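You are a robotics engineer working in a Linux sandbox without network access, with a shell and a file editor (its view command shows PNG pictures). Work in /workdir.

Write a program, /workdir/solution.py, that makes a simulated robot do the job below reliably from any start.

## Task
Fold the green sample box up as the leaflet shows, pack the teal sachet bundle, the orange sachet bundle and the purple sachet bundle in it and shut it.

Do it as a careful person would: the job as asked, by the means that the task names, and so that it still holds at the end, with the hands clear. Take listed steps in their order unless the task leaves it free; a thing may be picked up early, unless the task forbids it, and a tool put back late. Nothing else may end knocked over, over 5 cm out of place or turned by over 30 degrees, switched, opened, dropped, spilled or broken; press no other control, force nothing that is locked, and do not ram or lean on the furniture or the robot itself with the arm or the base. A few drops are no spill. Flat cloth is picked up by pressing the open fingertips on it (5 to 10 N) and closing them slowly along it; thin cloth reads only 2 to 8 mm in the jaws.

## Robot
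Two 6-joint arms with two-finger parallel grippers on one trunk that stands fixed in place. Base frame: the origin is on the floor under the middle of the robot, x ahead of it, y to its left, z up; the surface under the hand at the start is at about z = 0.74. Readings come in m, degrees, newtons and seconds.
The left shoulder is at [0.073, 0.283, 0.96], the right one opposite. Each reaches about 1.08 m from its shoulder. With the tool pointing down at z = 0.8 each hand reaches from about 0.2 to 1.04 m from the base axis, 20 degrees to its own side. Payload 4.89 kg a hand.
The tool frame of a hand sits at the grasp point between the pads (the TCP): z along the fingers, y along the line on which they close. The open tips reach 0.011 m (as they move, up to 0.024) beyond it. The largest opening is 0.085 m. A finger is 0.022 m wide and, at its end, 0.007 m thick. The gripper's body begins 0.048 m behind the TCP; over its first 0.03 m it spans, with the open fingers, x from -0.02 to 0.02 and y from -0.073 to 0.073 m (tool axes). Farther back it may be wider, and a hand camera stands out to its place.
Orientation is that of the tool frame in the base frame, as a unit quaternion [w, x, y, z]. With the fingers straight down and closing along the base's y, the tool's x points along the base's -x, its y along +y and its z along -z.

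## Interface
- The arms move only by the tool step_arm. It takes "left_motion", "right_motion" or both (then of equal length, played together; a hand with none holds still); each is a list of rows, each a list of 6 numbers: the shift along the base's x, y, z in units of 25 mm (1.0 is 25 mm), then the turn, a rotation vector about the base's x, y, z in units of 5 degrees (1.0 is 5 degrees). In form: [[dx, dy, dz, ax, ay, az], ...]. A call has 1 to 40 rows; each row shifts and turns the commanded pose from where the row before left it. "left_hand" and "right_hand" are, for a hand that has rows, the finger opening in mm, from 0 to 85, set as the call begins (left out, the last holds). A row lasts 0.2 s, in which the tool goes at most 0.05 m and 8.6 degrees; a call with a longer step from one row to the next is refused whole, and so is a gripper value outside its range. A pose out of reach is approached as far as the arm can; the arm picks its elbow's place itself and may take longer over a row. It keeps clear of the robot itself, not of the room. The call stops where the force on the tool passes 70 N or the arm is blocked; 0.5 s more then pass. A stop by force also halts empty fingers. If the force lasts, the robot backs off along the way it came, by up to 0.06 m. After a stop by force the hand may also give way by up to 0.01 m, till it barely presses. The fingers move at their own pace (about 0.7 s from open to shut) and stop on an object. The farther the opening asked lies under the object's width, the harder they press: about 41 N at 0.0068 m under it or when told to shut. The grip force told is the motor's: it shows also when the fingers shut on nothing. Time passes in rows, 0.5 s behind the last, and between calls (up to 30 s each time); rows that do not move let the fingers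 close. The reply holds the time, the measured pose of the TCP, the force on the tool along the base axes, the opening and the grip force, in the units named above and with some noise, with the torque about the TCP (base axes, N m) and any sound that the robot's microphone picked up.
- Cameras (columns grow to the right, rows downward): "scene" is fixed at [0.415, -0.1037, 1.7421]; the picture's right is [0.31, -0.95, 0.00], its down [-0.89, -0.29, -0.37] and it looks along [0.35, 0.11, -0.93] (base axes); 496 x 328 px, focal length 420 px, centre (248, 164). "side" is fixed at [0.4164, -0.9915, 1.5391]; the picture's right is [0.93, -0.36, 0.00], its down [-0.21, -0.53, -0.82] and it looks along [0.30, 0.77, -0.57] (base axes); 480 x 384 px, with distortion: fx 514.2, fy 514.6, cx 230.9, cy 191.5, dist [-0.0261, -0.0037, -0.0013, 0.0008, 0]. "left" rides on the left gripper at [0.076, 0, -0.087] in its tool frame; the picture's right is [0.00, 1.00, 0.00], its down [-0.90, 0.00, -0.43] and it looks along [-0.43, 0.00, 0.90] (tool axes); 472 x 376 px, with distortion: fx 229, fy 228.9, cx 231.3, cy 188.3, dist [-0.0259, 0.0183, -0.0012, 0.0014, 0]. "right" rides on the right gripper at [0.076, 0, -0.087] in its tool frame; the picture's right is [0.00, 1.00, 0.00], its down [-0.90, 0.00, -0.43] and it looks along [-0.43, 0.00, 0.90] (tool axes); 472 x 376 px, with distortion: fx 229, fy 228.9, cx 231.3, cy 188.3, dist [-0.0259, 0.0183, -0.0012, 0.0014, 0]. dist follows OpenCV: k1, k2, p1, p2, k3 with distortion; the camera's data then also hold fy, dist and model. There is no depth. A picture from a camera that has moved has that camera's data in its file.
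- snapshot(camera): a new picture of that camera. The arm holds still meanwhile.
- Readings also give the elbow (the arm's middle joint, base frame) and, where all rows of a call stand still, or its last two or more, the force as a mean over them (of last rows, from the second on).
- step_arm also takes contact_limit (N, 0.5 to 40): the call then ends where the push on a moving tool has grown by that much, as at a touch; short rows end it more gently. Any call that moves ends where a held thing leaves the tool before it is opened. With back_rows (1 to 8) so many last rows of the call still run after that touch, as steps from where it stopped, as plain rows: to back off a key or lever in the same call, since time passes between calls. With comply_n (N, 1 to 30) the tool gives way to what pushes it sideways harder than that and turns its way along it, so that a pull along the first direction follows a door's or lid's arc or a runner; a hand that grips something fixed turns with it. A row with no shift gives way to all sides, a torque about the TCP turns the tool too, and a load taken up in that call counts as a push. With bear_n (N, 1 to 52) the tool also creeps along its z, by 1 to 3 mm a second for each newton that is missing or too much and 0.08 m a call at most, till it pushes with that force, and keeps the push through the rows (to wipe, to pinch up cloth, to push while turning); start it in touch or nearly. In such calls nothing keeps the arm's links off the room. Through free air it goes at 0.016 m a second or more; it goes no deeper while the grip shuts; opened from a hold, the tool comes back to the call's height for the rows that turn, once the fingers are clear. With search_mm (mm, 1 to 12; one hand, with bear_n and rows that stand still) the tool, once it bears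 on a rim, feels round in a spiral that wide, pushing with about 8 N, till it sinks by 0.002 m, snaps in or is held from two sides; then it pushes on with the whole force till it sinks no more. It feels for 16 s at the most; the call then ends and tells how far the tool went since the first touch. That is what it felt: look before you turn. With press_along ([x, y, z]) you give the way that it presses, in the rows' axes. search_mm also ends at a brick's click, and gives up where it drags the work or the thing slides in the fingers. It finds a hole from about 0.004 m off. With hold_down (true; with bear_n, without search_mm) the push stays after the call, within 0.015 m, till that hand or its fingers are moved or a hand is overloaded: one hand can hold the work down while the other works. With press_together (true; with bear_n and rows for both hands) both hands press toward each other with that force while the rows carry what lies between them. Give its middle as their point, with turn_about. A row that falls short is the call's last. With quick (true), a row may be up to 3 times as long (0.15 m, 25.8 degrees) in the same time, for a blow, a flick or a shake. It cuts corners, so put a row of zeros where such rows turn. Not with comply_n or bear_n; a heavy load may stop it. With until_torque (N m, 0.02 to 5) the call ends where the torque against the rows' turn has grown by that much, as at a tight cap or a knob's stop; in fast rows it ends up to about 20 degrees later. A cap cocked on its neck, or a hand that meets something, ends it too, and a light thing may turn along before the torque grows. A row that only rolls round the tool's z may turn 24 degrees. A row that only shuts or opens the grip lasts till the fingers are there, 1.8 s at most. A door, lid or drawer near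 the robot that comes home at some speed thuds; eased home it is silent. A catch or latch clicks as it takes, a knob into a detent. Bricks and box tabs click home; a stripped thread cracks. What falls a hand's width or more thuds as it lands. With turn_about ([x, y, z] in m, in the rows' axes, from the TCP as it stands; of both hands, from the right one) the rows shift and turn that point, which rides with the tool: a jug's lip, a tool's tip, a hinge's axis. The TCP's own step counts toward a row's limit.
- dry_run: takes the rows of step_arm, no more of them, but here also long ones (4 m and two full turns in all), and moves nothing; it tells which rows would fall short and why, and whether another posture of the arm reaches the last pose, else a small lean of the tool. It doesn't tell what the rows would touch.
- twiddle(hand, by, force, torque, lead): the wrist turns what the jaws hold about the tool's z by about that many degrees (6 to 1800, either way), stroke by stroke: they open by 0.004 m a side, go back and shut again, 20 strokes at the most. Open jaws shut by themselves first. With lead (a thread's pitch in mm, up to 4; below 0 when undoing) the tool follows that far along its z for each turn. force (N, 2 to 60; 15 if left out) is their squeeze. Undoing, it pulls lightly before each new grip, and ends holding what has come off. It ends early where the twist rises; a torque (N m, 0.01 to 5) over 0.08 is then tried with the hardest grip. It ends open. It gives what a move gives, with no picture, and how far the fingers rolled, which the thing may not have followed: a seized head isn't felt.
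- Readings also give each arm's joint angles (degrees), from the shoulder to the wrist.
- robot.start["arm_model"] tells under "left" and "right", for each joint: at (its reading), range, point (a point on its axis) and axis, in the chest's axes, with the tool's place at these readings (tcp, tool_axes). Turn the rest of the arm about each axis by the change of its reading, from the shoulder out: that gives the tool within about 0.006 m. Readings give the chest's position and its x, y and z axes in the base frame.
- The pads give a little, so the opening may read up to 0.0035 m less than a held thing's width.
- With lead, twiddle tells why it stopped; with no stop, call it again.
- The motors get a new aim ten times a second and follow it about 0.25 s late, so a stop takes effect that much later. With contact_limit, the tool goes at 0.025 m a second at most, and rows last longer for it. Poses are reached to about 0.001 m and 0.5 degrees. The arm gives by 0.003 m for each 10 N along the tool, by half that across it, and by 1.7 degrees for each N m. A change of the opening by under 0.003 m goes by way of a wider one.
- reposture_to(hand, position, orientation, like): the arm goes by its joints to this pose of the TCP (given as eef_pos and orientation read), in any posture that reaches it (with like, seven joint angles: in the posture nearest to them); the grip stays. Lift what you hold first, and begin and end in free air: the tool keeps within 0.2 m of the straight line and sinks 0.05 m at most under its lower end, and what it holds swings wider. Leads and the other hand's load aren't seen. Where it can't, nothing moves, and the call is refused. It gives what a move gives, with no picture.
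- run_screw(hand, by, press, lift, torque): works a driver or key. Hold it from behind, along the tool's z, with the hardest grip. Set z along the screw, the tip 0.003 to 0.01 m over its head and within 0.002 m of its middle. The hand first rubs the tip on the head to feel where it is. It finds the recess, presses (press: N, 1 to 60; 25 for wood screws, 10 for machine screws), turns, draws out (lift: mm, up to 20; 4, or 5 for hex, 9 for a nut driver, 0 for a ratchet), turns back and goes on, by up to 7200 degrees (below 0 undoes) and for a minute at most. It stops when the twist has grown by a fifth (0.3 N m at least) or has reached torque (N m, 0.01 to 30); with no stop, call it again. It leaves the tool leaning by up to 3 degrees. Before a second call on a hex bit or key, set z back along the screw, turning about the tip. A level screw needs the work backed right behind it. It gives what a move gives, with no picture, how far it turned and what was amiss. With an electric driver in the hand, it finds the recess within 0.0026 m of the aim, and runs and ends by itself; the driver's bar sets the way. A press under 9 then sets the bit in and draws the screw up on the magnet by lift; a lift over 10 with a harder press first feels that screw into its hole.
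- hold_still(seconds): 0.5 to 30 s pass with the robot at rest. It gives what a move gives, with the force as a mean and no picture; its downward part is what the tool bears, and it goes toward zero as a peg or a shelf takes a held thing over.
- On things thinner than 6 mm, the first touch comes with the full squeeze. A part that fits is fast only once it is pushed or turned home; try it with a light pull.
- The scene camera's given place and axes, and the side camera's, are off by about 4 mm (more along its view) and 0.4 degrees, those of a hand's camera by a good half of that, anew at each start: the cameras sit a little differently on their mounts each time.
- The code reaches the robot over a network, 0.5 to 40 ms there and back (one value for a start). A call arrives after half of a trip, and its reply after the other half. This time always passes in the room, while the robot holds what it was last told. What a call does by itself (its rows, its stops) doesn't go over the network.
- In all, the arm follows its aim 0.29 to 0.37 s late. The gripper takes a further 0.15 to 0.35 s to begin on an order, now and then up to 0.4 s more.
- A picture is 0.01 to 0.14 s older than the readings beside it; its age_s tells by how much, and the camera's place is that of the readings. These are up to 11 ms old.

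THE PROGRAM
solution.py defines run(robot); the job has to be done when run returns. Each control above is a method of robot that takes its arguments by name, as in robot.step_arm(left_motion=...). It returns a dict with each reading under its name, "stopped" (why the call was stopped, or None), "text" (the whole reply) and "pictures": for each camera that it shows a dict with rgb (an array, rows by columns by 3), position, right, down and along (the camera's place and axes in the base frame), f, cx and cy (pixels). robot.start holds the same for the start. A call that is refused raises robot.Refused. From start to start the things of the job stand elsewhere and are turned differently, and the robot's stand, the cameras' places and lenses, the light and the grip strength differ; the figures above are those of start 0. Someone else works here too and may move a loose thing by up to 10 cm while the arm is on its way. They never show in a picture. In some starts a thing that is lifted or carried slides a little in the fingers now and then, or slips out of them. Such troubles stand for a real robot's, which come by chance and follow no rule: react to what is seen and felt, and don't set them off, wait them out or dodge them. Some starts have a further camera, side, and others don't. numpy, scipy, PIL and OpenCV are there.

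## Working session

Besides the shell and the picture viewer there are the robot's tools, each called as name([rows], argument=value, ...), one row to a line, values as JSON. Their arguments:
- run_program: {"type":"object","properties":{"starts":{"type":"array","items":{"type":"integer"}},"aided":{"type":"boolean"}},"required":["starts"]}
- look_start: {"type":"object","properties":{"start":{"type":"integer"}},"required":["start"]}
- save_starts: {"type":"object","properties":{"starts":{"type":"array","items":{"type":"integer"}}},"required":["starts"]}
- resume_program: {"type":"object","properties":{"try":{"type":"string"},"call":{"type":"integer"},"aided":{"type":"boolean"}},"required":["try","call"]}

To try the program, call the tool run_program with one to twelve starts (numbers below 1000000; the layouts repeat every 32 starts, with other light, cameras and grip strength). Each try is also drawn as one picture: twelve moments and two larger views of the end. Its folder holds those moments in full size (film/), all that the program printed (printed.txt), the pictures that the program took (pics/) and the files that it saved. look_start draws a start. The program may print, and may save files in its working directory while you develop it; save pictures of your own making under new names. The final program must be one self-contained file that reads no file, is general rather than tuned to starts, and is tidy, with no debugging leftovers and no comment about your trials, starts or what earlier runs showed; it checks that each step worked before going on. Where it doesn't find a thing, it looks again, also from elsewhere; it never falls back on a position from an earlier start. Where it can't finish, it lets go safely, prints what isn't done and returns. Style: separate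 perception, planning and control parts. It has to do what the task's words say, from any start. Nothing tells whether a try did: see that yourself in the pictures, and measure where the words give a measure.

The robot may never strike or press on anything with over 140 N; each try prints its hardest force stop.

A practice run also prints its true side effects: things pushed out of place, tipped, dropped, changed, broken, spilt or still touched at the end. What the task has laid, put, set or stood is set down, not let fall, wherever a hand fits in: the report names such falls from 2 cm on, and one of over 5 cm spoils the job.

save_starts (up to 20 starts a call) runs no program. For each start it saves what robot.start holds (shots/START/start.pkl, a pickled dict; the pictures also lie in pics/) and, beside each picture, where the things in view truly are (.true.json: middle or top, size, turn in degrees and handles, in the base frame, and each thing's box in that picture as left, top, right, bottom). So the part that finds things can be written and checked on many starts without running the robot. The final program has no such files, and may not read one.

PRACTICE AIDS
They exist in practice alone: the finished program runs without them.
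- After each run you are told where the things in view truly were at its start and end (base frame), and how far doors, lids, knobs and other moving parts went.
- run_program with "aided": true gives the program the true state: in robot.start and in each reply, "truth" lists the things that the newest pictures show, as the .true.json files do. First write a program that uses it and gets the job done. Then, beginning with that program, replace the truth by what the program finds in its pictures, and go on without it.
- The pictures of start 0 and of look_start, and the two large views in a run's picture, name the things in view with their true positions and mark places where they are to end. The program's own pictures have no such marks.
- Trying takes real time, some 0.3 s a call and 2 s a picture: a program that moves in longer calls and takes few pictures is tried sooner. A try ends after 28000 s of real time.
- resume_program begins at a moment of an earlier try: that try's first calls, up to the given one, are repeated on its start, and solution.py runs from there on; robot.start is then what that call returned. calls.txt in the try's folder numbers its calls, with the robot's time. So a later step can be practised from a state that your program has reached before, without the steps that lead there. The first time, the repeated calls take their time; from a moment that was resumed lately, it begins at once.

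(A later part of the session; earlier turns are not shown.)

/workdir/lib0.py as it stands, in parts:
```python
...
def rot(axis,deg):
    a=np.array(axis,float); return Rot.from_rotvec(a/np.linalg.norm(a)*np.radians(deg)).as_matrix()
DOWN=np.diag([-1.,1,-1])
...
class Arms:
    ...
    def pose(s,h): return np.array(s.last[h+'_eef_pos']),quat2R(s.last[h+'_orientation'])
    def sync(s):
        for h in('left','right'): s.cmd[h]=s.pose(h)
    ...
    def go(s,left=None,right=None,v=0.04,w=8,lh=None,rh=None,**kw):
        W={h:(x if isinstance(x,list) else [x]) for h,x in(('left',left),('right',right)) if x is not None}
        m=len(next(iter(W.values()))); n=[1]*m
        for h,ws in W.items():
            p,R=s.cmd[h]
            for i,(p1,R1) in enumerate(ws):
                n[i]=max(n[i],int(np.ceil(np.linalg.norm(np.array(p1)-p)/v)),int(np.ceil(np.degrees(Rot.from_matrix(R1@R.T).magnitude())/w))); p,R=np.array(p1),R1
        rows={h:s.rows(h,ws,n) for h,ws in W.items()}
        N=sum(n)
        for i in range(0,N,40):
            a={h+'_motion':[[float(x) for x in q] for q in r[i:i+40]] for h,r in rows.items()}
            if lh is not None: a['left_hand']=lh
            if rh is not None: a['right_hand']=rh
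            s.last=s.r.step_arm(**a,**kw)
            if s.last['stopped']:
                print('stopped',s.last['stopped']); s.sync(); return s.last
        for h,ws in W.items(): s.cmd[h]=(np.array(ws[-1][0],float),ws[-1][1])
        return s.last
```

View /workdir/dev/a.png

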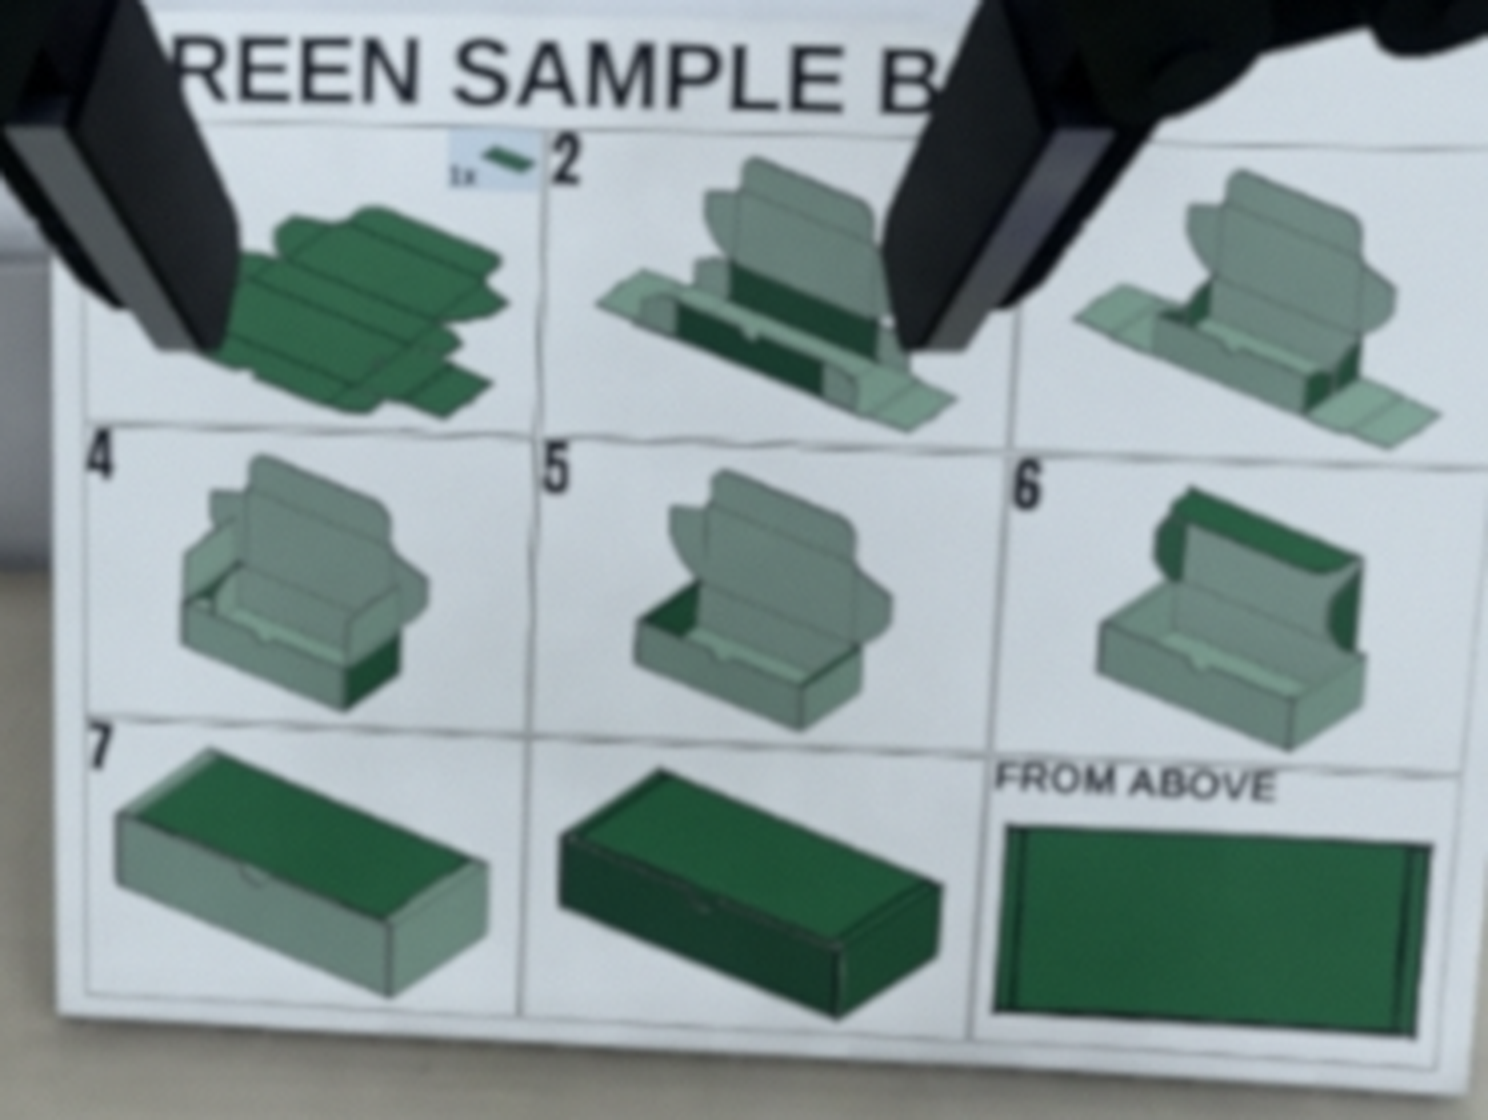

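View /workdir/dev/b.png

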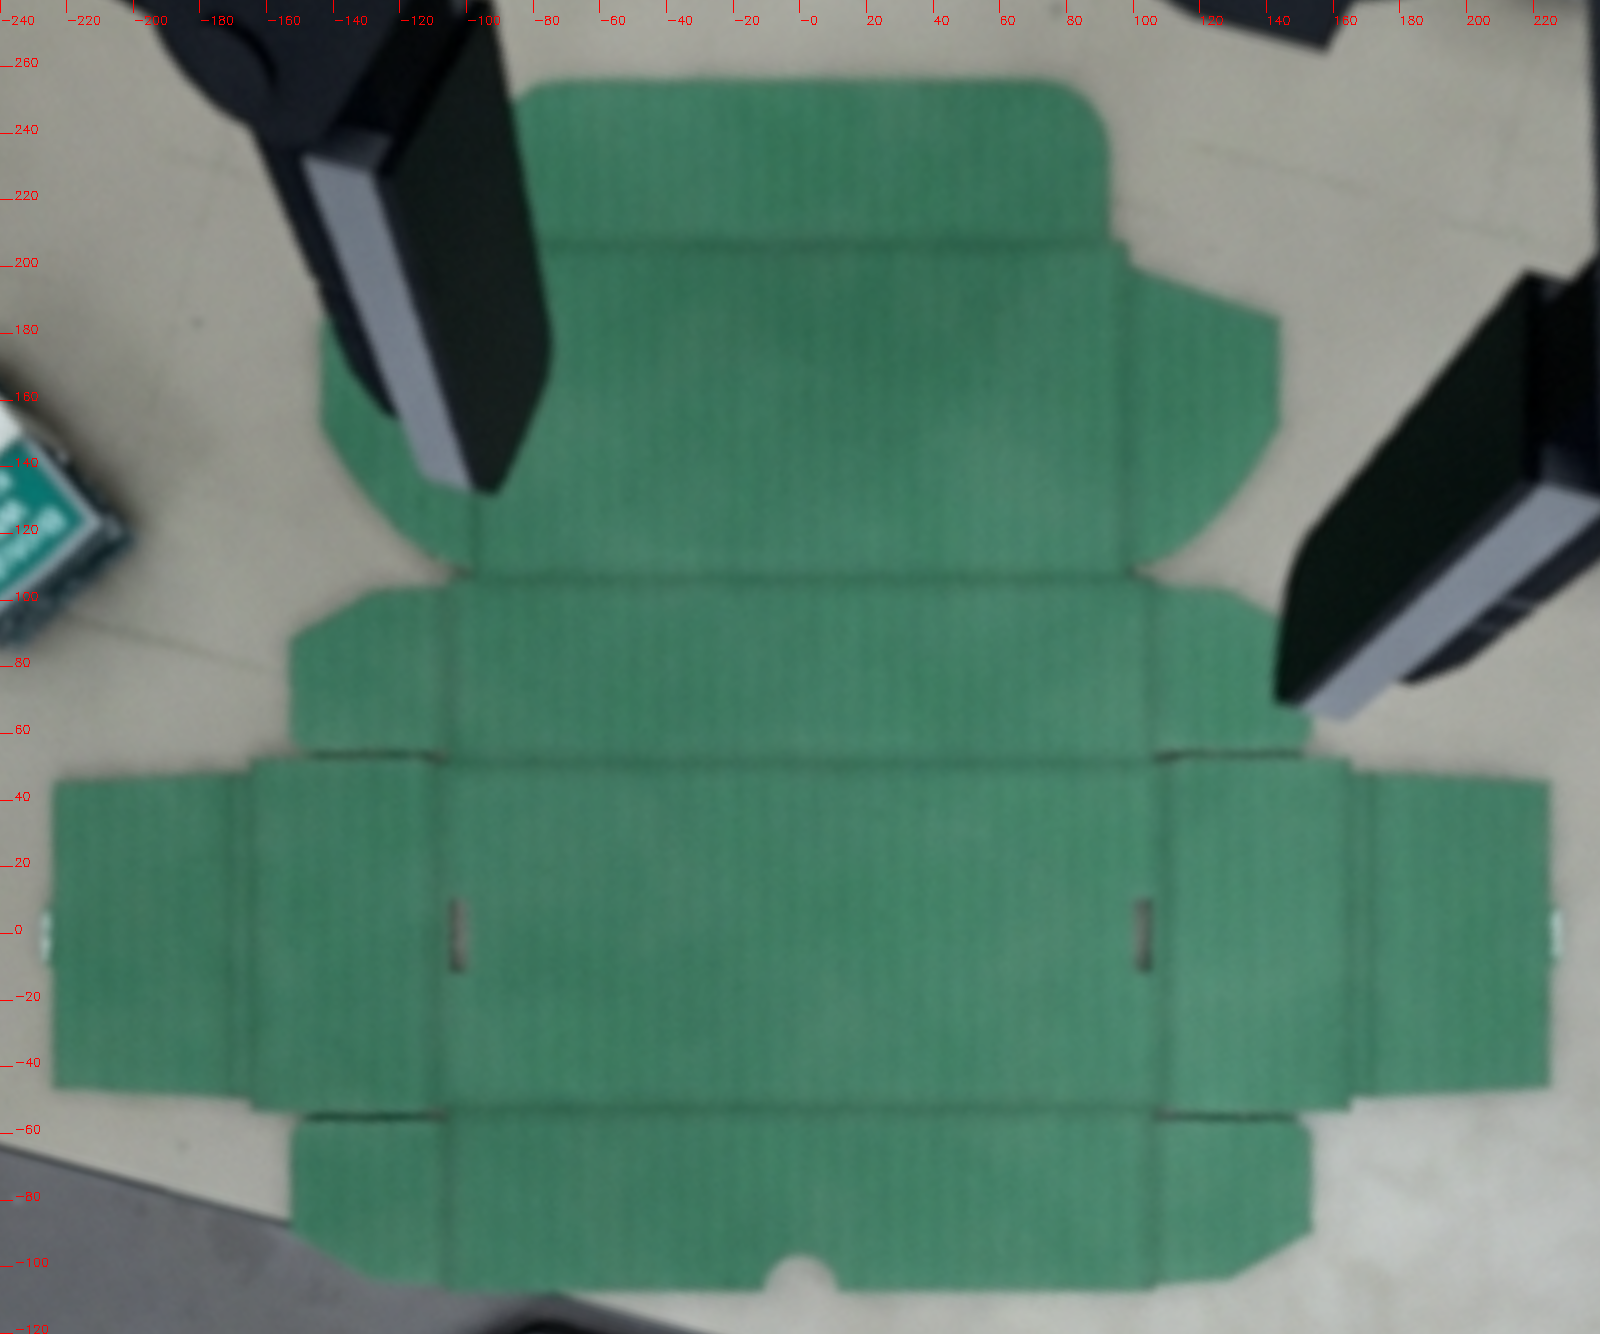

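```bash
cd /workdir; cat > solution.py <<'E'
import sys; sys.path.insert(0,"/workdir")
from lib0 import *
np.set_printoptions(precision=4,suppress=True,linewidth=150)
def ang(r): return ' '.join(f"{t['name'][17:].replace(' ','_')}={t['now']:.0f}" for t in r['truth'] if 'now' in t and abs(t['now'])>0.5)
def run(robot):
    A=Arms(robot)
    b=[t for t in robot.start['truth'] if t['name']=='green sample box'][0]
    B=rot([0,0,1],b['yaw']); o=np.array([*b['centre'][:2],0.74])
    def P(x,y,z): return o+B@np.array([x,y,z])/1000
    def tip(x,y,z,R): return (P(x,y,z)-R[:,2]*0.024,R)
    def show(tag,h):
        p,R=A.pose(h); q=B.T@(p+R[:,2]*0.024-o)*1000; c=B.T@(A.cmd[h][0]+A.cmd[h][1][:,2]*0.024-o)*1000
        f=A.last.get(h+'_mean force',A.last[h+'_force'])
        bb=[t for t in A.last['truth'] if t['name']=='green sample box']
        print(tag,h,'tip',q.round(1),'cmd',c.round(1),'F',(B.T@f).round(1),A.last['stopped'],ang(A.last),bb and (bb[0]['centre'],bb[0]['yaw'],bb[0]['tilt']))
    def still(h,n=3): A.last=robot.step_arm(**{h+'_motion':[[0]*6]*n})
    RL=B@rot([0,1,0],-25)@rot([0,0,1],90)@DOWN
    RR=B@rot([0,0,1],90)@DOWN
    A.go(left=tip(-70,0,40,RL),right=tip(245,25,40,RR),lh=0,rh=0); show('go','left'); show('go','right')
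    still('left'); show('still','left'); show('still','right'); A.sync()
    A.go(left=tip(-70,0,15,RL),right=tip(245,25,10,RR)); show('go','left'); show('go','right')
    A.sync()
    A.go(right=tip(245,25,-5,RR),v=0.001,contact_limit=3); show('touch','right'); print(A.last['text'][:300])
    still('right'); show('still','right'); A.sync()
    p,R=A.pose('right'); z0=(p[2]-0.024-0.74)*1000
    A.go(right=tip(245,25,z0+1,RR)); show('up','right')
    A.go(left=tip(-70,0,-5,RL),v=0.001,contact_limit=3); show('touch','left');A.sync()
    p,R=A.cmd['left']; A.go(left=(p-[0,0,0.003],R)); still('left'); show('press','left')
    still('left'); show('press','left')
    still('right'); show('other','left')
    A.sync()
    A.go(right=tip(225,25,z0+1,RR),v=0.001,contact_limit=3); show('side','right'); still('right'); show('still','right')
    p,R=A.pose('right'); x0=(B.T@(p-o))[0]*1000
    print('x0',x0)
    for dx,dz in((1,2),(1.5,5),(2.5,10),(5,18),(10,26),(20,35),(35,40),(50,40),(65,40),(80,40)):
        A.sync(); A.go(right=tip(x0-dx,25,z0+dz,RR),v=0.002); still('right'); show('arc','right')
    robot.snapshot(camera='left'); robot.snapshot(camera='side'); s=robot.snapshot(camera='scene'); print(ang(s))
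    A.sync(); A.go(right=tip(x0+20,25,z0+40,RR),v=0.02); show('back','right')
    for i in range(3):
        A.last=robot.hold_still(seconds=3); show('wait','left')
E
```

```text
(no output)
```

run_program(starts=[0], aided=true)

```text
start 0: the program ran to its end; ended at 65 s after 40 calls; force stops 0; side effects: sample is still touched; picture: runs/005_start0/film.png
truly, at the start (base frame, m): green sample box middle [0.701, -0.052, 0.741], turned -75.0 degrees; teal sachet bundle middle [0.761, 0.212, 0.751], turned -124.0 degrees; green sample box inside top [0.704, -0.051, 0.743], turned -75.0 degrees; orange sachet bundle middle [0.944, 0.346, 0.751], turned 16.0 degrees; purple sachet bundle middle [0.915, -0.265, 0.751], turned 174.0 degrees; green sample box right front ear middle [0.659, -0.195, 0.741], turned to -0.0 degrees (shut 90.0, open 0.0); green sample box right inner wall middle [0.752, -0.242, 0.741], turned to 0.0 degrees (shut 90.0, open 0.0); green sample box right wall top middle [0.744, -0.213, 0.741], turned to 0.0 degrees (shut 90.0, open 0.0); green sample box right outer wall middle [0.736, -0.183, 0.741], turned to -0.0 degrees (shut 90.0, open 0.0); green sample box right back ear middle [0.809, -0.154, 0.741], turned to 0.0 degrees (shut 90.0, open 0.0); green sample box front wall middle [0.625, -0.072, 0.741], turned to 0.0 degrees (shut 90.0, open 0.0); green sample box left inner wall middle [0.649, 0.138, 0.741], turned to 0.0 degrees (shut 90.0, open 0.0); green sample box left wall top middle [0.657, 0.11, 0.741], turned to -0.0 degrees (shut 90.0, open 0.0); green sample box left back ear middle [0.742, 0.092, 0.741], turned to 0.0 degrees (shut 90.0, open 0.0); green sample box left outer wall middle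 [0.665, 0.08, 0.741], turned to -0.0 degrees (shut 90.0, open 0.0); green sample box left lid wing middle [0.822, 0.102, 0.741], turned to 0.0 degrees (shut 90.0, open 0.0)
truly, at the end (base frame, m): green sample box middle [0.701, -0.05, 0.741], turned -75.0 degrees; teal sachet bundle middle [0.761, 0.212, 0.751], turned -124.0 degrees; green sample box inside top [0.705, -0.049, 0.743], turned -75.0 degrees; orange sachet bundle middle [0.944, 0.346, 0.751], turned 16.0 degrees; purple sachet bundle middle [0.915, -0.265, 0.751], turned 174.0 degrees; green sample box left outer wall middle [0.666, 0.081, 0.742], turned to 0.0 degrees (shut 90.0, open 0.0); green sample box right inner wall middle [0.753, -0.24, 0.743], turned to 0.1 degrees (shut 90.0, open 0.0); green sample box left wall top middle [0.658, 0.111, 0.742], turned to -0.0 degrees (shut 90.0, open 0.0); green sample box left front ear middle [0.593, 0.052, 0.742], turned to 0.0 degrees (shut 90.0, open 0.0); green sample box left back ear middle [0.743, 0.093, 0.742], turned to 0.0 degrees (shut 90.0, open 0.0); green sample box right wall top middle [0.745, -0.211, 0.742], turned to 0.2 degrees (shut 90.0, open 0.0); green sample box front wall middle [0.625, -0.071, 0.742], turned to 0.1 degrees (shut 90.0, open 0.0); green sample box back wall middle [0.778, -0.03, 0.741], turned to 0.0 degrees (shut 90.0, open 0.0); green sample box left inner wall middle [0.65, 0.14, 0.742], turned to -0.0 degrees (shut 90.0, open 0.0); green sample box right outer wall middle [0.737, -0.182, 0.742], turned to 0.7 degrees (shut 90.0, open 0.0); green sample box right back ear middle [0.809, -0.153, 0.742], turned to 0.0 degrees (shut 90.0, open 0.0)
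truly, parts that move: green sample box right front ear turns from 90 (shut) to 0 (open) degrees: -0 at the start, -0 to -0 on the way, -0 at the end; green sample box right inner wall turns from 90 (shut) to 0 (open) degrees: 0 at the start, 0 to 0.1 on the way, 0.1 at the end; green sample box right wall top turns from 90 (shut) to 0 (open) degrees: 0 at the start, 0 to 0.2 on the way, 0.2 at the end; green sample box right outer wall turns from 90 (shut) to 0 (open) degrees: -0 at the start, -0 to 0.9 on the way, 0.7 at the end; green sample box right back ear turns from 90 (shut) to 0 (open) degrees: 0 at the start, 0 to 0 on the way, 0 at the end; green sample box front wall turns from 90 (shut) to 0 (open) degrees: 0 at the start, 0 to 0.1 on the way, 0.1 at the end; green sample box left inner wall turns from 90 (shut) to 0 (open) degrees: 0 at the start, 0 to 0 on the way, -0 at the end; green sample box left wall top turns from 90 (shut) to 0 (open) degrees: -0 at the start, -0 to -0 on the way, -0 at the end
, 0)
stopped stopped in row 21 (right hand): the force on the tool changed by as much as was asked; the commanded pose now lies on the row's line, as far along as the tool got
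side right tip [228.1  24.2   1.4] cmd [228.1  24.2   1.4] F [-0.5  0.   0.5] stopped in row 21 (right hand): the force on the tool changed by as much as was asked; the commanded pose now lies on the row's line, as far along as the tool got  ([0.701, -0.051, 0.741], -75.0, 0)
still right tip [228.2  24.5   0.3] cmd [228.1  24.2   1.4] F [-0.  -0.1 -0.2] None  ([0.701, -0.051, 0.741], -75.0, 0)
x0 228.209054438468
arc right tip [227.3  25.1   2.5] cmd [227.2  25.    1.8] F [0.5 0.  0.2] None right_outer_wall=1 ([0.701, -0.05, 0.741], -75.0, 0)
arc right tip [227.2  25.    5.3] cmd [226.7  25.    4.8] F [-0.1 -0.  -0.1] None right_outer_wall=1 ([0.701, -0.05, 0.741], -75.0, 0)
arc right tip [224.9  25.9   8.9] cmd [225.7  25.    9.8] F [-0.1  0.  -0.1] None right_outer_wall=1 ([0.701, -0.05, 0.741], -75.0, 0)
arc right tip [223.7  23.4  17.8] cmd [223.2  25.   17.8] F [ 0.1  0.2 -0. ] None right_outer_wall=1 ([0.701, -0.05, 0.741], -75.0, 0)
arc right tip [218.2  25.4  25.8] cmd [218.2  25.   25.8] F [ 0.1 -0.   0.3] None right_outer_wall=1 ([0.701, -0.05, 0.741], -75.0, 0)
arc right tip [207.4  24.5  34.5] cmd [208.2  25.   34.8] F [-0.1 -0.  -0. ] None right_outer_wall=1 ([0.701, -0.05, 0.741], -75.0, 0)
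arc right tip [194.8  24.9  40. ] cmd [193.2  25.   39.8] F [-0.1  0.  -0.2] None right_outer_wall=1 ([0.701, -0.05, 0.741], -75.0, 0)
arc right tip [178.4  24.9  41.1] cmd [178.2  25.   39.8] F [-0.2  0.   0. ] None right_outer_wall=1 ([0.701, -0.05, 0.741], -75.0, 0)
arc right tip [162.   24.7  39.6] cmd [163.2  25.   39.8] F [ 0.1 -0.1 -0.2] None right_outer_wall=1 ([0.701, -0.05, 0.741], -75.0, 0)
arc right tip [149.1  25.1  39.6] cmd [148.2  25.   39.8] F [-0.6  0.1  0. ] None right_outer_wall=1 ([0.701, -0.05, 0.741], -75.0, 0)
right_outer_wall=1
back right tip [248.4  25.2  38.4] cmd [248.2  25.   39.8] F [ 0.6 -0.5 -0.1] None right_outer_wall=1 ([0.701, -0.05, 0.741], -75.0, 0)
wait left tip [-69.8  -1.3   4.6] cmd [-69.8  -1.3   4.6] F [-0.4 -0.1  1.5] None right_outer_wall=1 ([0.701, -0.05, 0.741], -75.0, 0)
wait left tip [-69.8  -1.3   4.6] cmd [-69.8  -1.3   4.6] F [-0.3 -0.2  1.6] None right_outer_wall=1 ([0.701, -0.05, 0.741], -75.0, 0)
wait left tip [-69.8  -1.3   4.6] cmd [-69.8  -1.3   4.6] F [-0.2 -0.   1.4] None right_outer_wall=1 ([0.701, -0.05, 0.741], -75.0, 0)
```

```bash
cd /workdir; grep -v '^stopped\|^left_\|^right_' runs/005_start0/printed.txt | head -24 | sed 's/: the force on.*got//' | cut -c1-220
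```

```text
go left tip [-70.5  -2.   42.4] cmd [-70.  -0.  40.] F [0.3 0.1 0.5] None  ([0.701, -0.052, 0.741], -75.0, 0)
go right tip [245.3  23.7  39.6] cmd [245.  25.  40.] F [-0.2 -0.6  0.4] None  ([0.701, -0.052, 0.741], -75.0, 0)
still left tip [-71.   -1.7  42.3] cmd [-70.  -0.  40.] F [0.1 0.2 0.1] None  ([0.701, -0.052, 0.741], -75.0, 0)
still right tip [245.4  23.7  39.7] cmd [245.  25.  40.] F [-0.1 -0.2 -0.1] None  ([0.701, -0.052, 0.741], -75.0, 0)
go left tip [-69.8  -1.   14.7] cmd [-70.  -0.  15.] F [-0.4 -0.1  0.2] None  ([0.701, -0.052, 0.741], -75.0, 0)
go right tip [245.   24.5  11.1] cmd [245.  25.  10.] F [-0.4  0.3  0.6] None  ([0.701, -0.052, 0.741], -75.0, 0)
touch right tip [244.   25.3  -0.2] cmd [244.   25.3  -0.2] F [ 0.1 -0.5  0.9] stopped in row 13 (right hand)  ([0.701, -0.052, 0.741], -75.0, 0)
time: 8.0

still right tip [244.3  25.3  -0.2] cmd [244.   25.3  -0.2] F [-0.1  0.1  0.2] None  ([0.701, -0.052, 0.741], -75.0, 0)
up right tip [245.4  25.3   1. ] cmd [245.   25.    0.8] F [0.6 0.6 0.4] None  ([0.701, -0.052, 0.741], -75.0, 0)
touch left tip [-69.8  -1.4   4.7] cmd [-69.8  -1.4   4.7] F [-0.1 -0.2  1.6] stopped in row 13 (left hand)  ([0.701, -0.052, 0.741], -75.0, 0)
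press left tip [-69.7  -1.3   4.1] cmd [-69.8  -1.4   1.7] F [-0.6 -0.6  5.6] None  ([0.701, -0.052, 0.741], -75.0, 0)
press left tip [-69.7  -1.3   4.1] cmd [-69.8  -1.4   1.7] F [-0.9 -0.3  5.3] None  ([0.701, -0.052, 0.741], -75.0, 0)
other left tip [-69.7  -1.3   4.1] cmd [-69.8  -1.4   1.7] F [-0.4 -0.6  5.5] None  ([0.701, -0.052, 0.741], -75.0, 0)
side right tip [228.1  24.2   1.4] cmd [228.1  24.2   1.4] F [-0.5  0.   0.5] stopped in row 21 (right hand)  ([0.701, -0.051, 0.741], -75.0, 0)
still right tip [228.2  24.5   0.3] cmd [228.1  24.2   1.4] F [-0.  -0.1 -0.2] None  ([0.701, -0.051, 0.741], -75.0, 0)
x0 228.209054438468
arc right tip [227.3  25.1   2.5] cmd [227.2  25.    1.8] F [0.5 0.  0.2] None right_outer_wall=1 ([0.701, -0.05, 0.741], -75.0, 0)
arc right tip [227.2  25.    5.3] cmd [226.7  25.    4.8] F [-0.1 -0.  -0.1] None right_outer_wall=1 ([0.701, -0.05, 0.741], -75.0, 0)
arc right tip [224.9  25.9   8.9] cmd [225.7  25.    9.8] F [-0.1  0.  -0.1] None right_outer_wall=1 ([0.701, -0.05, 0.741], -75.0, 0)
arc right tip [223.7  23.4  17.8] cmd [223.2  25.   17.8] F [ 0.1  0.2 -0. ] None right_outer_wall=1 ([0.701, -0.05, 0.741], -75.0, 0)
arc right tip [218.2  25.4  25.8] cmd [218.2  25.   25.8] F [ 0.1 -0.   0.3] None right_outer_wall=1 ([0.701, -0.05, 0.741], -75.0, 0)
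arc right tip [207.4  24.5  34.5] cmd [208.2  25.   34.8] F [-0.1 -0.  -0. ] None right_outer_wall=1 ([0.701, -0.05, 0.741], -75.0, 0)
```

```bash
cd /workdir; cat > exp.py <<'E'
from lib0 import *
np.set_printoptions(precision=4,suppress=True,linewidth=150)
def short(n): return ''.join(w[0] for w in n[17:].split()) if 'lid wing' not in n else n[17]+'wing'
class X:
    def __init__(s,robot):
        s.r=robot; s.A=Arms(robot); s.ang={}; s.frame(robot.start)
    def frame(s,r):
        b=[t for t in r['truth'] if t['name']=='green sample box']
        if b: b=b[0]; s.B=rot([0,0,1],b['yaw']); s.o=np.array([*b['centre'][:2],0.74])
    def P(s,x,y,z): return s.o+s.B@np.array([x,y,z])/1000
    def tip(s,x,y,z,R): R=s.B@R; return (s.P(x,y,z)-R[:,2]*0.024,R)
    def at(s,h):
        p,R=s.A.pose(h); return s.B.T@(p+R[:,2]*0.024-s.o)*1000
    def angs(s,r=None):
        r=r or s.A.last
        return ' '.join(f"{short(t['name'])}={t['now']:.1f}" for t in r['truth'] if 'now' in t and abs(t['now'])>1)
    def show(s,tag,h):
        L=s.A.last; f=L.get(h+'_mean force',L[h+'_force'])
        bb=[t for t in L['truth'] if t['name']=='green sample box']
        print(f"{L['time']:.0f}",tag,h[0],s.at(h).round(1),'F',(s.B.T@f).round(1),(L['stopped'] or '')[:12],s.angs(),bb and ((s.B.T@(np.array(bb[0]['centre'])-s.o)*1000).round(0),bb[0]['yaw'],bb[0]['tilt']))
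    def still(s,h,n=3,**kw): s.A.last=s.r.step_arm(**{h+'_motion':[[0]*6]*n},**kw)
    def sync(s,h): s.A.cmd[h]=s.A.pose(h)
    def go(s,h,ways,**kw):
        s.sync(h); return s.A.go(**{h:[s.tip(*w) for w in ways]},**kw)
    def hold(s,h,x,y,R,f=20):
        s.go(h,[(x,y,14,R)]); s.go(h,[(x,y,-3,R)],v=0.002,contact_limit=3); s.sync(h)
        p,Rr=s.A.cmd[h]; s.A.go(**{h:(p-[0,0,0.00035*f],Rr)}); s.still(h); s.show('hold',h)
E
sed -i "s/print('stopped',s.last\['stopped'\]); //" lib0.py
cat > solution.py <<'E'
import sys; sys.path.insert(0,"/workdir")
from exp import *
def run(robot):
    x=X(robot); A=x.A
    RL=rot([0,1,0],-30)@rot([0,0,1],90)@DOWN
    RR=rot([0,0,1],90)@DOWN
    A.go(left=x.tip(-60,0,40,RL),right=x.tip(245,25,40,RR),lh=0,rh=0)
    p0=A.pose('right')[0]; c=np.zeros(3)
    for d in [(0,0,0)]*2+[(0,0,1),(0,0,1),(0,0,-1),(0,0,-1),(0,0,.2),(0,0,.2),(1,0,0),(1,0,0),(-1,0,0),(-1,0,0),(0,0,20),(0,0,-20),(0,0,20),(0,0,-20)]:
        A.last=robot.step_arm(right_motion=[[v/25 for v in d]+[0,0,0]]); c+=d
        print(d,((A.pose('right')[0]-p0)*1000-c).round(1),end=' | ')
    print()
    x.hold('left',-60,0,RL,25)
    h='right'
    x.go(h,[(245,25,8,RR)]); x.go(h,[(245,25,-4,RR)],v=0.002,contact_limit=2); x.show('touch',h)
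    x.go(h,[(225,25,0.2,RR)],v=0.002,contact_limit=4); x.show('side',h)
    A.last=robot.step_arm(right_motion=[[0]*6]*3+[[0,0,1.5/25,0,0,0]]*10,bear_n=5,press_along=list(x.B@[-1,0,0])); x.show('bear',h); print(A.last['text'][:200].split('left_')[0])
    A.last=robot.step_arm(right_motion=[[0,0,1.5/25,0,0,0]]*10,bear_n=3,press_along=list(x.B@[-1,0,0])); x.show('bear',h)
    q=x.at(h)
    for xx in (200,185,170,155,140,125,110):
        x.go(h,[(xx,25,30,RR)],v=0.005); x.still(h); x.show('push',h)
    robot.snapshot(camera='side'); s=robot.snapshot(camera='scene'); print(x.angs(s))
    x.go(h,[(240,25,30,RR)],v=0.02); x.show('back',h)
    for i in range(3):
        A.last=robot.hold_still(seconds=3); x.show('wait','left')
    robot.snapshot(camera='side'); s=robot.snapshot(camera='scene'); print(x.angs(s))
    # front wall
    RF=DOWN
    x.go(h,[(240,25,150,RR),(70,-125,150,RF),(70,-125,8,RF)]); x.go(h,[(70,-125,-4,RF)],v=0.002,contact_limit=2); x.show('touch',h)
    x.go(h,[(70,-105,0.2,RF)],v=0.002,contact_limit=4); x.show('side',h)
    A.last=robot.step_arm(right_motion=[[0]*6]*3+[[0,0,1.5/25,0,0,0]]*10,bear_n=5,press_along=list(x.B@[0,1,0])); x.show('bear',h)
    A.last=robot.step_arm(right_motion=[[0,0,1.5/25,0,0,0]]*10,bear_n=3,press_along=list(x.B@[0,1,0])); x.show('bear',h)
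    for yy in (-95,-85,-75,-65,-60,-50,-40,-30):
        x.go(h,[(70,yy,35,RF)],v=0.005); x.still(h); x.show('push',h)
        x.go(h,[(70,-115,35,RF)],v=0.02); x.show('   back',h)
    for i in range(3):
        A.last=robot.hold_still(seconds=5); x.show('wait','left')
E
cat > dev/last.sh <<'E'
ls -d /workdir/runs/* | tail -1
E
```

```text
(no output)
```

run_program(starts=[0], aided=true)

```text
start 0: the program ran to its end; ended at 134 s after 80 calls; force stops 0; side effects: sample is still touched; picture: runs/006_start0/film.png
truly, at the start (base frame, m): green sample box middle [0.701, -0.052, 0.741], turned -75.0 degrees; teal sachet bundle middle [0.761, 0.212, 0.751], turned -124.0 degrees; green sample box inside top [0.704, -0.051, 0.743], turned -75.0 degrees; orange sachet bundle middle [0.944, 0.346, 0.751], turned 16.0 degrees; purple sachet bundle middle [0.915, -0.265, 0.751], turned 174.0 degrees; green sample box right front ear middle [0.659, -0.195, 0.741], turned to -0.0 degrees (shut 90.0, open 0.0); green sample box right inner wall middle [0.752, -0.242, 0.741], turned to 0.0 degrees (shut 90.0, open 0.0); green sample box right wall top middle [0.744, -0.213, 0.741], turned to 0.0 degrees (shut 90.0, open 0.0); green sample box right outer wall middle [0.736, -0.183, 0.741], turned to -0.0 degrees (shut 90.0, open 0.0); green sample box right back ear middle [0.809, -0.154, 0.741], turned to 0.0 degrees (shut 90.0, open 0.0); green sample box front wall middle [0.625, -0.072, 0.741], turned to 0.0 degrees (shut 90.0, open 0.0); green sample box left inner wall middle [0.649, 0.138, 0.741], turned to 0.0 degrees (shut 90.0, open 0.0); green sample box left wall top middle [0.657, 0.11, 0.741], turned to -0.0 degrees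 (shut 90.0, open 0.0); green sample box left back ear middle [0.742, 0.092, 0.741], turned to 0.0 degrees (shut 90.0, open 0.0); green sample box left outer wall middle [0.665, 0.08, 0.741], turned to -0.0 degrees (shut 90.0, open 0.0); green sample box left lid wing middle [0.822, 0.102, 0.741], turned to 0.0 degrees (shut 90.0, open 0.0)
truly, at the end (base frame, m): green sample box middle [0.703, -0.043, 0.741], turned -75.0 degrees; teal sachet bundle middle [0.761, 0.212, 0.751], turned -124.0 degrees; green sample box inside top [0.707, -0.042, 0.743], turned -75.0 degrees; orange sachet bundle middle [0.944, 0.346, 0.751], turned 16.0 degrees; purple sachet bundle middle [0.915, -0.265, 0.751], turned 174.0 degrees; green sample box left outer wall middle [0.668, 0.088, 0.742], turned to 0.0 degrees (shut 90.0, open 0.0); green sample box right front ear middle [0.662, -0.186, 0.742], turned to 0.1 degrees (shut 90.0, open 0.0); green sample box left front ear middle [0.595, 0.059, 0.742], turned to 0.0 degrees (shut 90.0, open 0.0); green sample box front wall middle [0.627, -0.064, 0.741], turned to 0.0 degrees (shut 90.0, open 0.0); green sample box left back ear middle [0.745, 0.1, 0.742], turned to 0.0 degrees (shut 90.0, open 0.0); green sample box left wall top middle [0.659, 0.118, 0.742], turned to -0.0 degrees (shut 90.0, open 0.0); green sample box back wall middle [0.78, -0.022, 0.741], turned to -0.0 degrees (shut 90.0, open 0.0); green sample box left inner wall middle [0.652, 0.147, 0.742], turned to -0.0 degrees (shut 90.0, open 0.0); green sample box right outer wall middle [0.739, -0.174, 0.742], turned to 0.0 degrees (shut 90.0, open 0.0); green sample box right wall top middle [0.747, -0.204, 0.742], turned to 0.0 degrees (shut 90.0, open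 0.0); green sample box left lid wing middle [0.824, 0.111, 0.742], turned to 0.0 degrees (shut 90.0, open 0.0)
truly, parts that move: green sample box right front ear turns from 90 (shut) to 0 (open) degrees: -0 at the start, -0 to 0.1 on the way, 0.1 at the end; green sample box right inner wall turns from 90 (shut) to 0 (open) degrees: 0 at the start, 0 to 0 on the way, -0 at the end; green sample box right wall top turns from 90 (shut) to 0 (open) degrees: 0 at the start, 0 to 0 on the way, 0 at the end; green sample box right outer wall turns from 90 (shut) to 0 (open) degrees: -0 at the start, -0 to -0 on the way, 0 at the end; green sample box right back ear turns from 90 (shut) to 0 (open) degrees: 0 at the start, 0 to 0 on the way, 0 at the end; green sample box front wall turns from 90 (shut) to 0 (open) degrees: 0 at the start, 0 to 0 on the way, 0 at the end; green sample box left inner wall turns from 90 (shut) to 0 (open) degrees: 0 at the start, 0 to 0 on the way, -0 at the end; green sample box left wall top turns from 90 (shut) to 0 (open) degrees: -0 at the start, -0 to -0 on the way, -0 at the end
 1.]), -75.0, 0)
49 push r [109.9  25.2  29.9] F [0.  0.  0.1]   (array([-8.,  0.,  1.]), -75.0, 0)

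51 back r [239.4  25.8  30. ] F [-0.4 -0.1  0.3]   (array([-8.,  0.,  1.]), -75.0, 0)
54 wait l [-59.7   1.9   5. ] F [-0.1 -0.1  0.3]   (array([-8.,  0.,  1.]), -75.0, 0)
58 wait l [-59.7   1.9   5. ] F [0.  0.2 0.3]   (array([-8.,  0.,  1.]), -75.0, 0)
61 wait l [-59.7   1.9   5. ] F [-0.  -0.1  0.4]   (array([-8.,  0.,  1.]), -75.0, 0)

68 touch r [  70.  -124.4   -0.1] F [ 0.2 -1.  -0.2] stopped in r  (array([-8.,  1.,  1.]), -75.0, 0)
70 side r [  69.7 -109.2    1.4] F [0.5 0.3 0.9] stopped in r  (array([-7.,  3.,  2.]), -75.0, 0)
74 bear r [ 69.8 -95.1  15.2] F [ 0.3  0.3 -0.5]   (array([-8.,  4.,  2.]), -75.0, 0)
76 bear r [ 69.4 -86.9  30.7] F [-0.6 -0.5  0.6]   (array([-8.,  4.,  2.]), -75.0, 0)
78 push r [ 70.9 -95.1  34.1] F [ 0.2  0.4 -0.1]   (array([-8.,  4.,  2.]), -75.0, 0)
79    back r [  70.  -115.1   33.9] F [-0.3 -0.3 -0.4]   (array([-8.,  4.,  2.]), -75.0, 0)
82 push r [ 69.5 -85.4  37.4] F [ 0.1 -0.3 -0.1]   (array([-8.,  4.,  2.]), -75.0, 0)
83    back r [  70.9 -111.8   34.5] F [0.4 1.  0. ]   (array([-8.,  4.,  2.]), -75.0, 0)
87 push r [ 68.3 -78.   36.5] F [-0.2 -0.3  0.1]   (array([-8.,  4.,  2.]), -75.0, 0)
88    back r [  70.4 -115.1   34.1] F [ 0.2 -0.5  0.4]   (array([-8.,  4.,  2.]), -75.0, 0)
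92 push r [ 70.9 -64.4  35.1] F [-0.1  0.   0.2]   (array([-8.,  4.,  2.]), -75.0, 0)
93    back r [  67.8 -114.8   34.1] F [-0.   0.3  0. ]   (array([-8.,  4.,  2.]), -75.0, 0)
97 push r [ 71.  -61.2  36.1] F [-0.1 -0.2 -0.2]   (array([-8.,  4.,  1.]), -75.0, 0)
98    back r [  72.7 -114.2   37.1] F [-0.4 -0.8 -0.3]   (array([-8.,  4.,  1.]), -75.0, 0)
103 push r [ 67.3 -50.5  33.4] F [ 0.  -0.   0.2]   (array([-8.,  4.,  1.]), -75.0, 0)
104    back r [  70.5 -113.6   35.3] F [-0.1  0.4 -0.2]   (array([-8.,  4.,  1.]), -75.0, 0)
109 push r [ 71.3 -41.4  33.3] F [ 0.2  0.1 -0.1]   (array([-8.,  4.,  1.]), -75.0, 0)
110    back r [  69.8 -114.6   34.1] F [-0.  -0.4  0.4]   (array([-8.,  4.,  1.]), -75.0, 0)
116 push r [ 70.1 -30.3  38.4] F [-0.1 -0.2 -0.2]   (array([-8.,  4.,  1.]), -75.0, 0)
117    back r [  69.4 -113.5   34.7] F [ 0.5  0.2 -0.6]   (array([-8.,  4.,  1.]), -75.0, 0)
123 wait l [-59.7   2.1   5.1] F [-0.1 -0.1  0.1]   (array([-8.,  4.,  1.]), -75.0, 0)
128 wait l [-59.7   2.1   5.1] F [ 0.1 -0.1  0.1]   (array([-8.,  4.,  1.]), -75.0, 0)
134 wait l [-59.7   2.1   5.1] F [-0.  0.  0.]   (array([-8.,  4.,  1.]), -75.0, 0)
```

```bash
cd /workdir; head -22 $(sh dev/last.sh)/printed.txt | cut -c1-700
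```

```text
(0, 0, 0) [ 0.1  0.2 -0.7] | (0, 0, 0) [ 0.1  0.1 -0.6] | (0, 0, 1) [-0.2  0.2  0.3] | (0, 0, 1) [ 0.4 -0.8 -0.6] | (0, 0, -1) [ 0.2 -0.1 -0.8] | (0, 0, -1) [ 0.2 -0.9  0.2] | (0, 0, 0.2) [ 0.2 -0.8 -0.1] | (0, 0, 0.2) [ 0.2 -0.8 -0.3] | (1, 0, 0) [ 0.3 -0.6 -0.1] | (1, 0, 0) [ 0.6 -0.2 -0.1] | (-1, 0, 0) [ 0.6 -0.7 -0.1] | (-1, 0, 0) [ 0.6 -0.8 -0. ] | (0, 0, 20) [ 0.3  1.6 -0.6] | (0, 0, -20) [1.1 1.7 1. ] | (0, 0, 20) [ 0.6  1.5 -0.6] | (0, 0, -20) [ 0.6  1.9 -0.1] | 
20 hold l [-59.1   1.9   3.6] F [-1.4 -0.3 14.8]   (array([0., 0., 1.]), -75.0, 0)
23 touch r [244.1  25.5  -0.2] F [ 0.3  0.2 -0.2] stopped in r  (array([0., 0., 1.]), -75.0, 0)
26 side r [226.4  25.3   0.2] F [ 0.2 -0.3  0.2] stopped in r  (array([-3., -0.,  1.]), -75.0, 0)
29 bear r [206.2  25.   14.9] F [ 0.1 -0.1 -0.4]   (array([-8.,  0.,  1.]), -75.0, 0)
time: 29.0

32 bear r [196.5  25.3  29.3] F [0.1 0.1 0.1]   (array([-8.,  0.,  1.]), -75.0, 0)
34 push r [199.7  24.6  30.4] F [-0.1 -0.2  0. ]   (array([-8.,  0.,  1.]), -75.0, 0)
36 push r [184.   25.5  30.7] F [-0.1 -0.1 -0.2]   (array([-8.,  0.,  1.]), -75.0, 0)
38 push r [171.1  24.7  30.6] F [0.  0.  0.1]   (array([-8.,  0.,  1.]), -75.0, 0)
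41 push r [155.   23.9  29.6] F [ 0.1  0.  -0.2]   (array([-8.,  0.,  1.]), -75.0, 0)
44 push r [140.3  25.3  29.6] F [-0.1  0.1 -0.2]   (array([-8.,  0.,  1.]), -75.0, 0)
46 push r [124.9  25.6  29.9] F [ 0.   0.2 -0. ]   (array([-8.,  0.,  1.]), -75.0, 0)
49 push r [109.9  25.2  29.9] F [0.  0.  0.1]   (array([-8.,  0.,  1.]), -75.0, 0)

51 back r [239.4  25.8  30. ] F [-0.4 -0.1  0.3]   (array([-8.,  0.,  1.]), -75.0, 0)
54 wait l [-59.7   1.9   5. ] F [-0.1 -0.1  0.3]   (array([-8.,  0.,  1.]), -75.0, 0)
58 wait l [-59.7   1.9   5. ] F [0.  0.2 0.3]   (array([-8.,  0.,  1.]), -75.0, 0)
61 wait l [-59.7   1.9   5. ] F [-0.  -0.1  0.4]   (array([-8.,  0.,  1.]), -75.0, 0)

68 touch r [  70.  -124.4   -0.1] F [ 0.2 -1.  -0.2] stopped in r  (array([-8.,  1.,  1.]), -75.0, 0)
```

```bash
cd /workdir; python3 - <<'E'
s=open('exp.py').read()
s=s[:s.index("    def hold(s")]+'''    def hold(s,h,x,y,R,f=20):
        s.go(h,[(x,y,14,R)]); s.go(h,[(x,y,-3,R)],v=0.002,contact_limit=3)
        s.still(h,3,bear_n=f,hold_down=True); s.show('hold',h)
    def fine(s,h,w):
        s.go(h,[w]); s.go(h,[w])
'''
open('exp.py','w').write(s)
E
cat > solution.py <<'E'
import sys; sys.path.insert(0,"/workdir")
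from exp import *
def run(robot):
    x=X(robot); A=x.A
    RL=rot([0,1,0],-30)@rot([0,0,1],90)@DOWN
    RR=rot([0,0,1],90)@DOWN
    A.go(left=x.tip(-60,0,40,RL),right=x.tip(245,25,40,RR),lh=0,rh=0)
    x.hold('left',-60,0,RL,25)
    h='right'
    x.go(h,[(240,25,8,RR)]); x.go(h,[(240,25,-4,RR)],v=0.002,contact_limit=2); x.show('touch',h); x.show('l','left')
    x.go(h,[(225,25,0.2,RR)],v=0.002,contact_limit=4); x.show('side',h); x.show('l','left')
    A.last=robot.step_arm(right_motion=[[0]*6]*3,bear_n=5,press_along=list(x.B@[-1,0,0])); x.show('bear',h)
    A.last=robot.step_arm(right_motion=[[0]*6]*2+[[0,0,1/25,0,0,0]]*10,bear_n=5,press_along=list(x.B@[-1,0,0])); x.show('bear',h)
    A.last=robot.step_arm(right_motion=[[0,0,1.5/25,0,0,0]]*10,bear_n=3,press_along=list(x.B@[-1,0,0])); x.show('bear',h); x.show('l','left')
    for xx in (200,170,140,110):
        x.go(h,[(xx,25,30,RR)],v=0.005); x.still(h); x.show('push',h)
    robot.snapshot(camera='side'); s=robot.snapshot(camera='scene'); print(x.angs(s))
    x.go(h,[(240,25,30,RR)],v=0.02); x.show('back',h)
    for i in range(2):
        A.last=robot.hold_still(seconds=3); x.show('wait','left')
    robot.snapshot(camera='side'); s=robot.snapshot(camera='scene'); print(x.angs(s))
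    # front wall
    RF=DOWN
    x.go(h,[(240,25,150,RR),(70,-122,150,RF),(70,-122,8,RF)]); x.go(h,[(70,-122,-4,RF)],v=0.002,contact_limit=2); x.show('touch',h)
    x.go(h,[(70,-105,0.2,RF)],v=0.002,contact_limit=4); x.show('side',h)
    A.last=robot.step_arm(right_motion=[[0]*6]*3+[[0,0,1/25,0,0,0]]*10,bear_n=5,press_along=list(x.B@[0,1,0])); x.show('bear',h)
    A.last=robot.step_arm(right_motion=[[0,0,1.5/25,0,0,0]]*10,bear_n=3,press_along=list(x.B@[0,1,0])); x.show('bear',h)
    for yy in (-95,-80,-60,-45,-30):
        x.go(h,[(70,yy,35,RF)],v=0.005); x.still(h); x.show('push',h)
        x.go(h,[(70,-115,35,RF)],v=0.02); x.show('   back',h)
    for i in range(2):
        A.last=robot.hold_still(seconds=5); x.show('wait','left')
E
```

```text
(no output)
```

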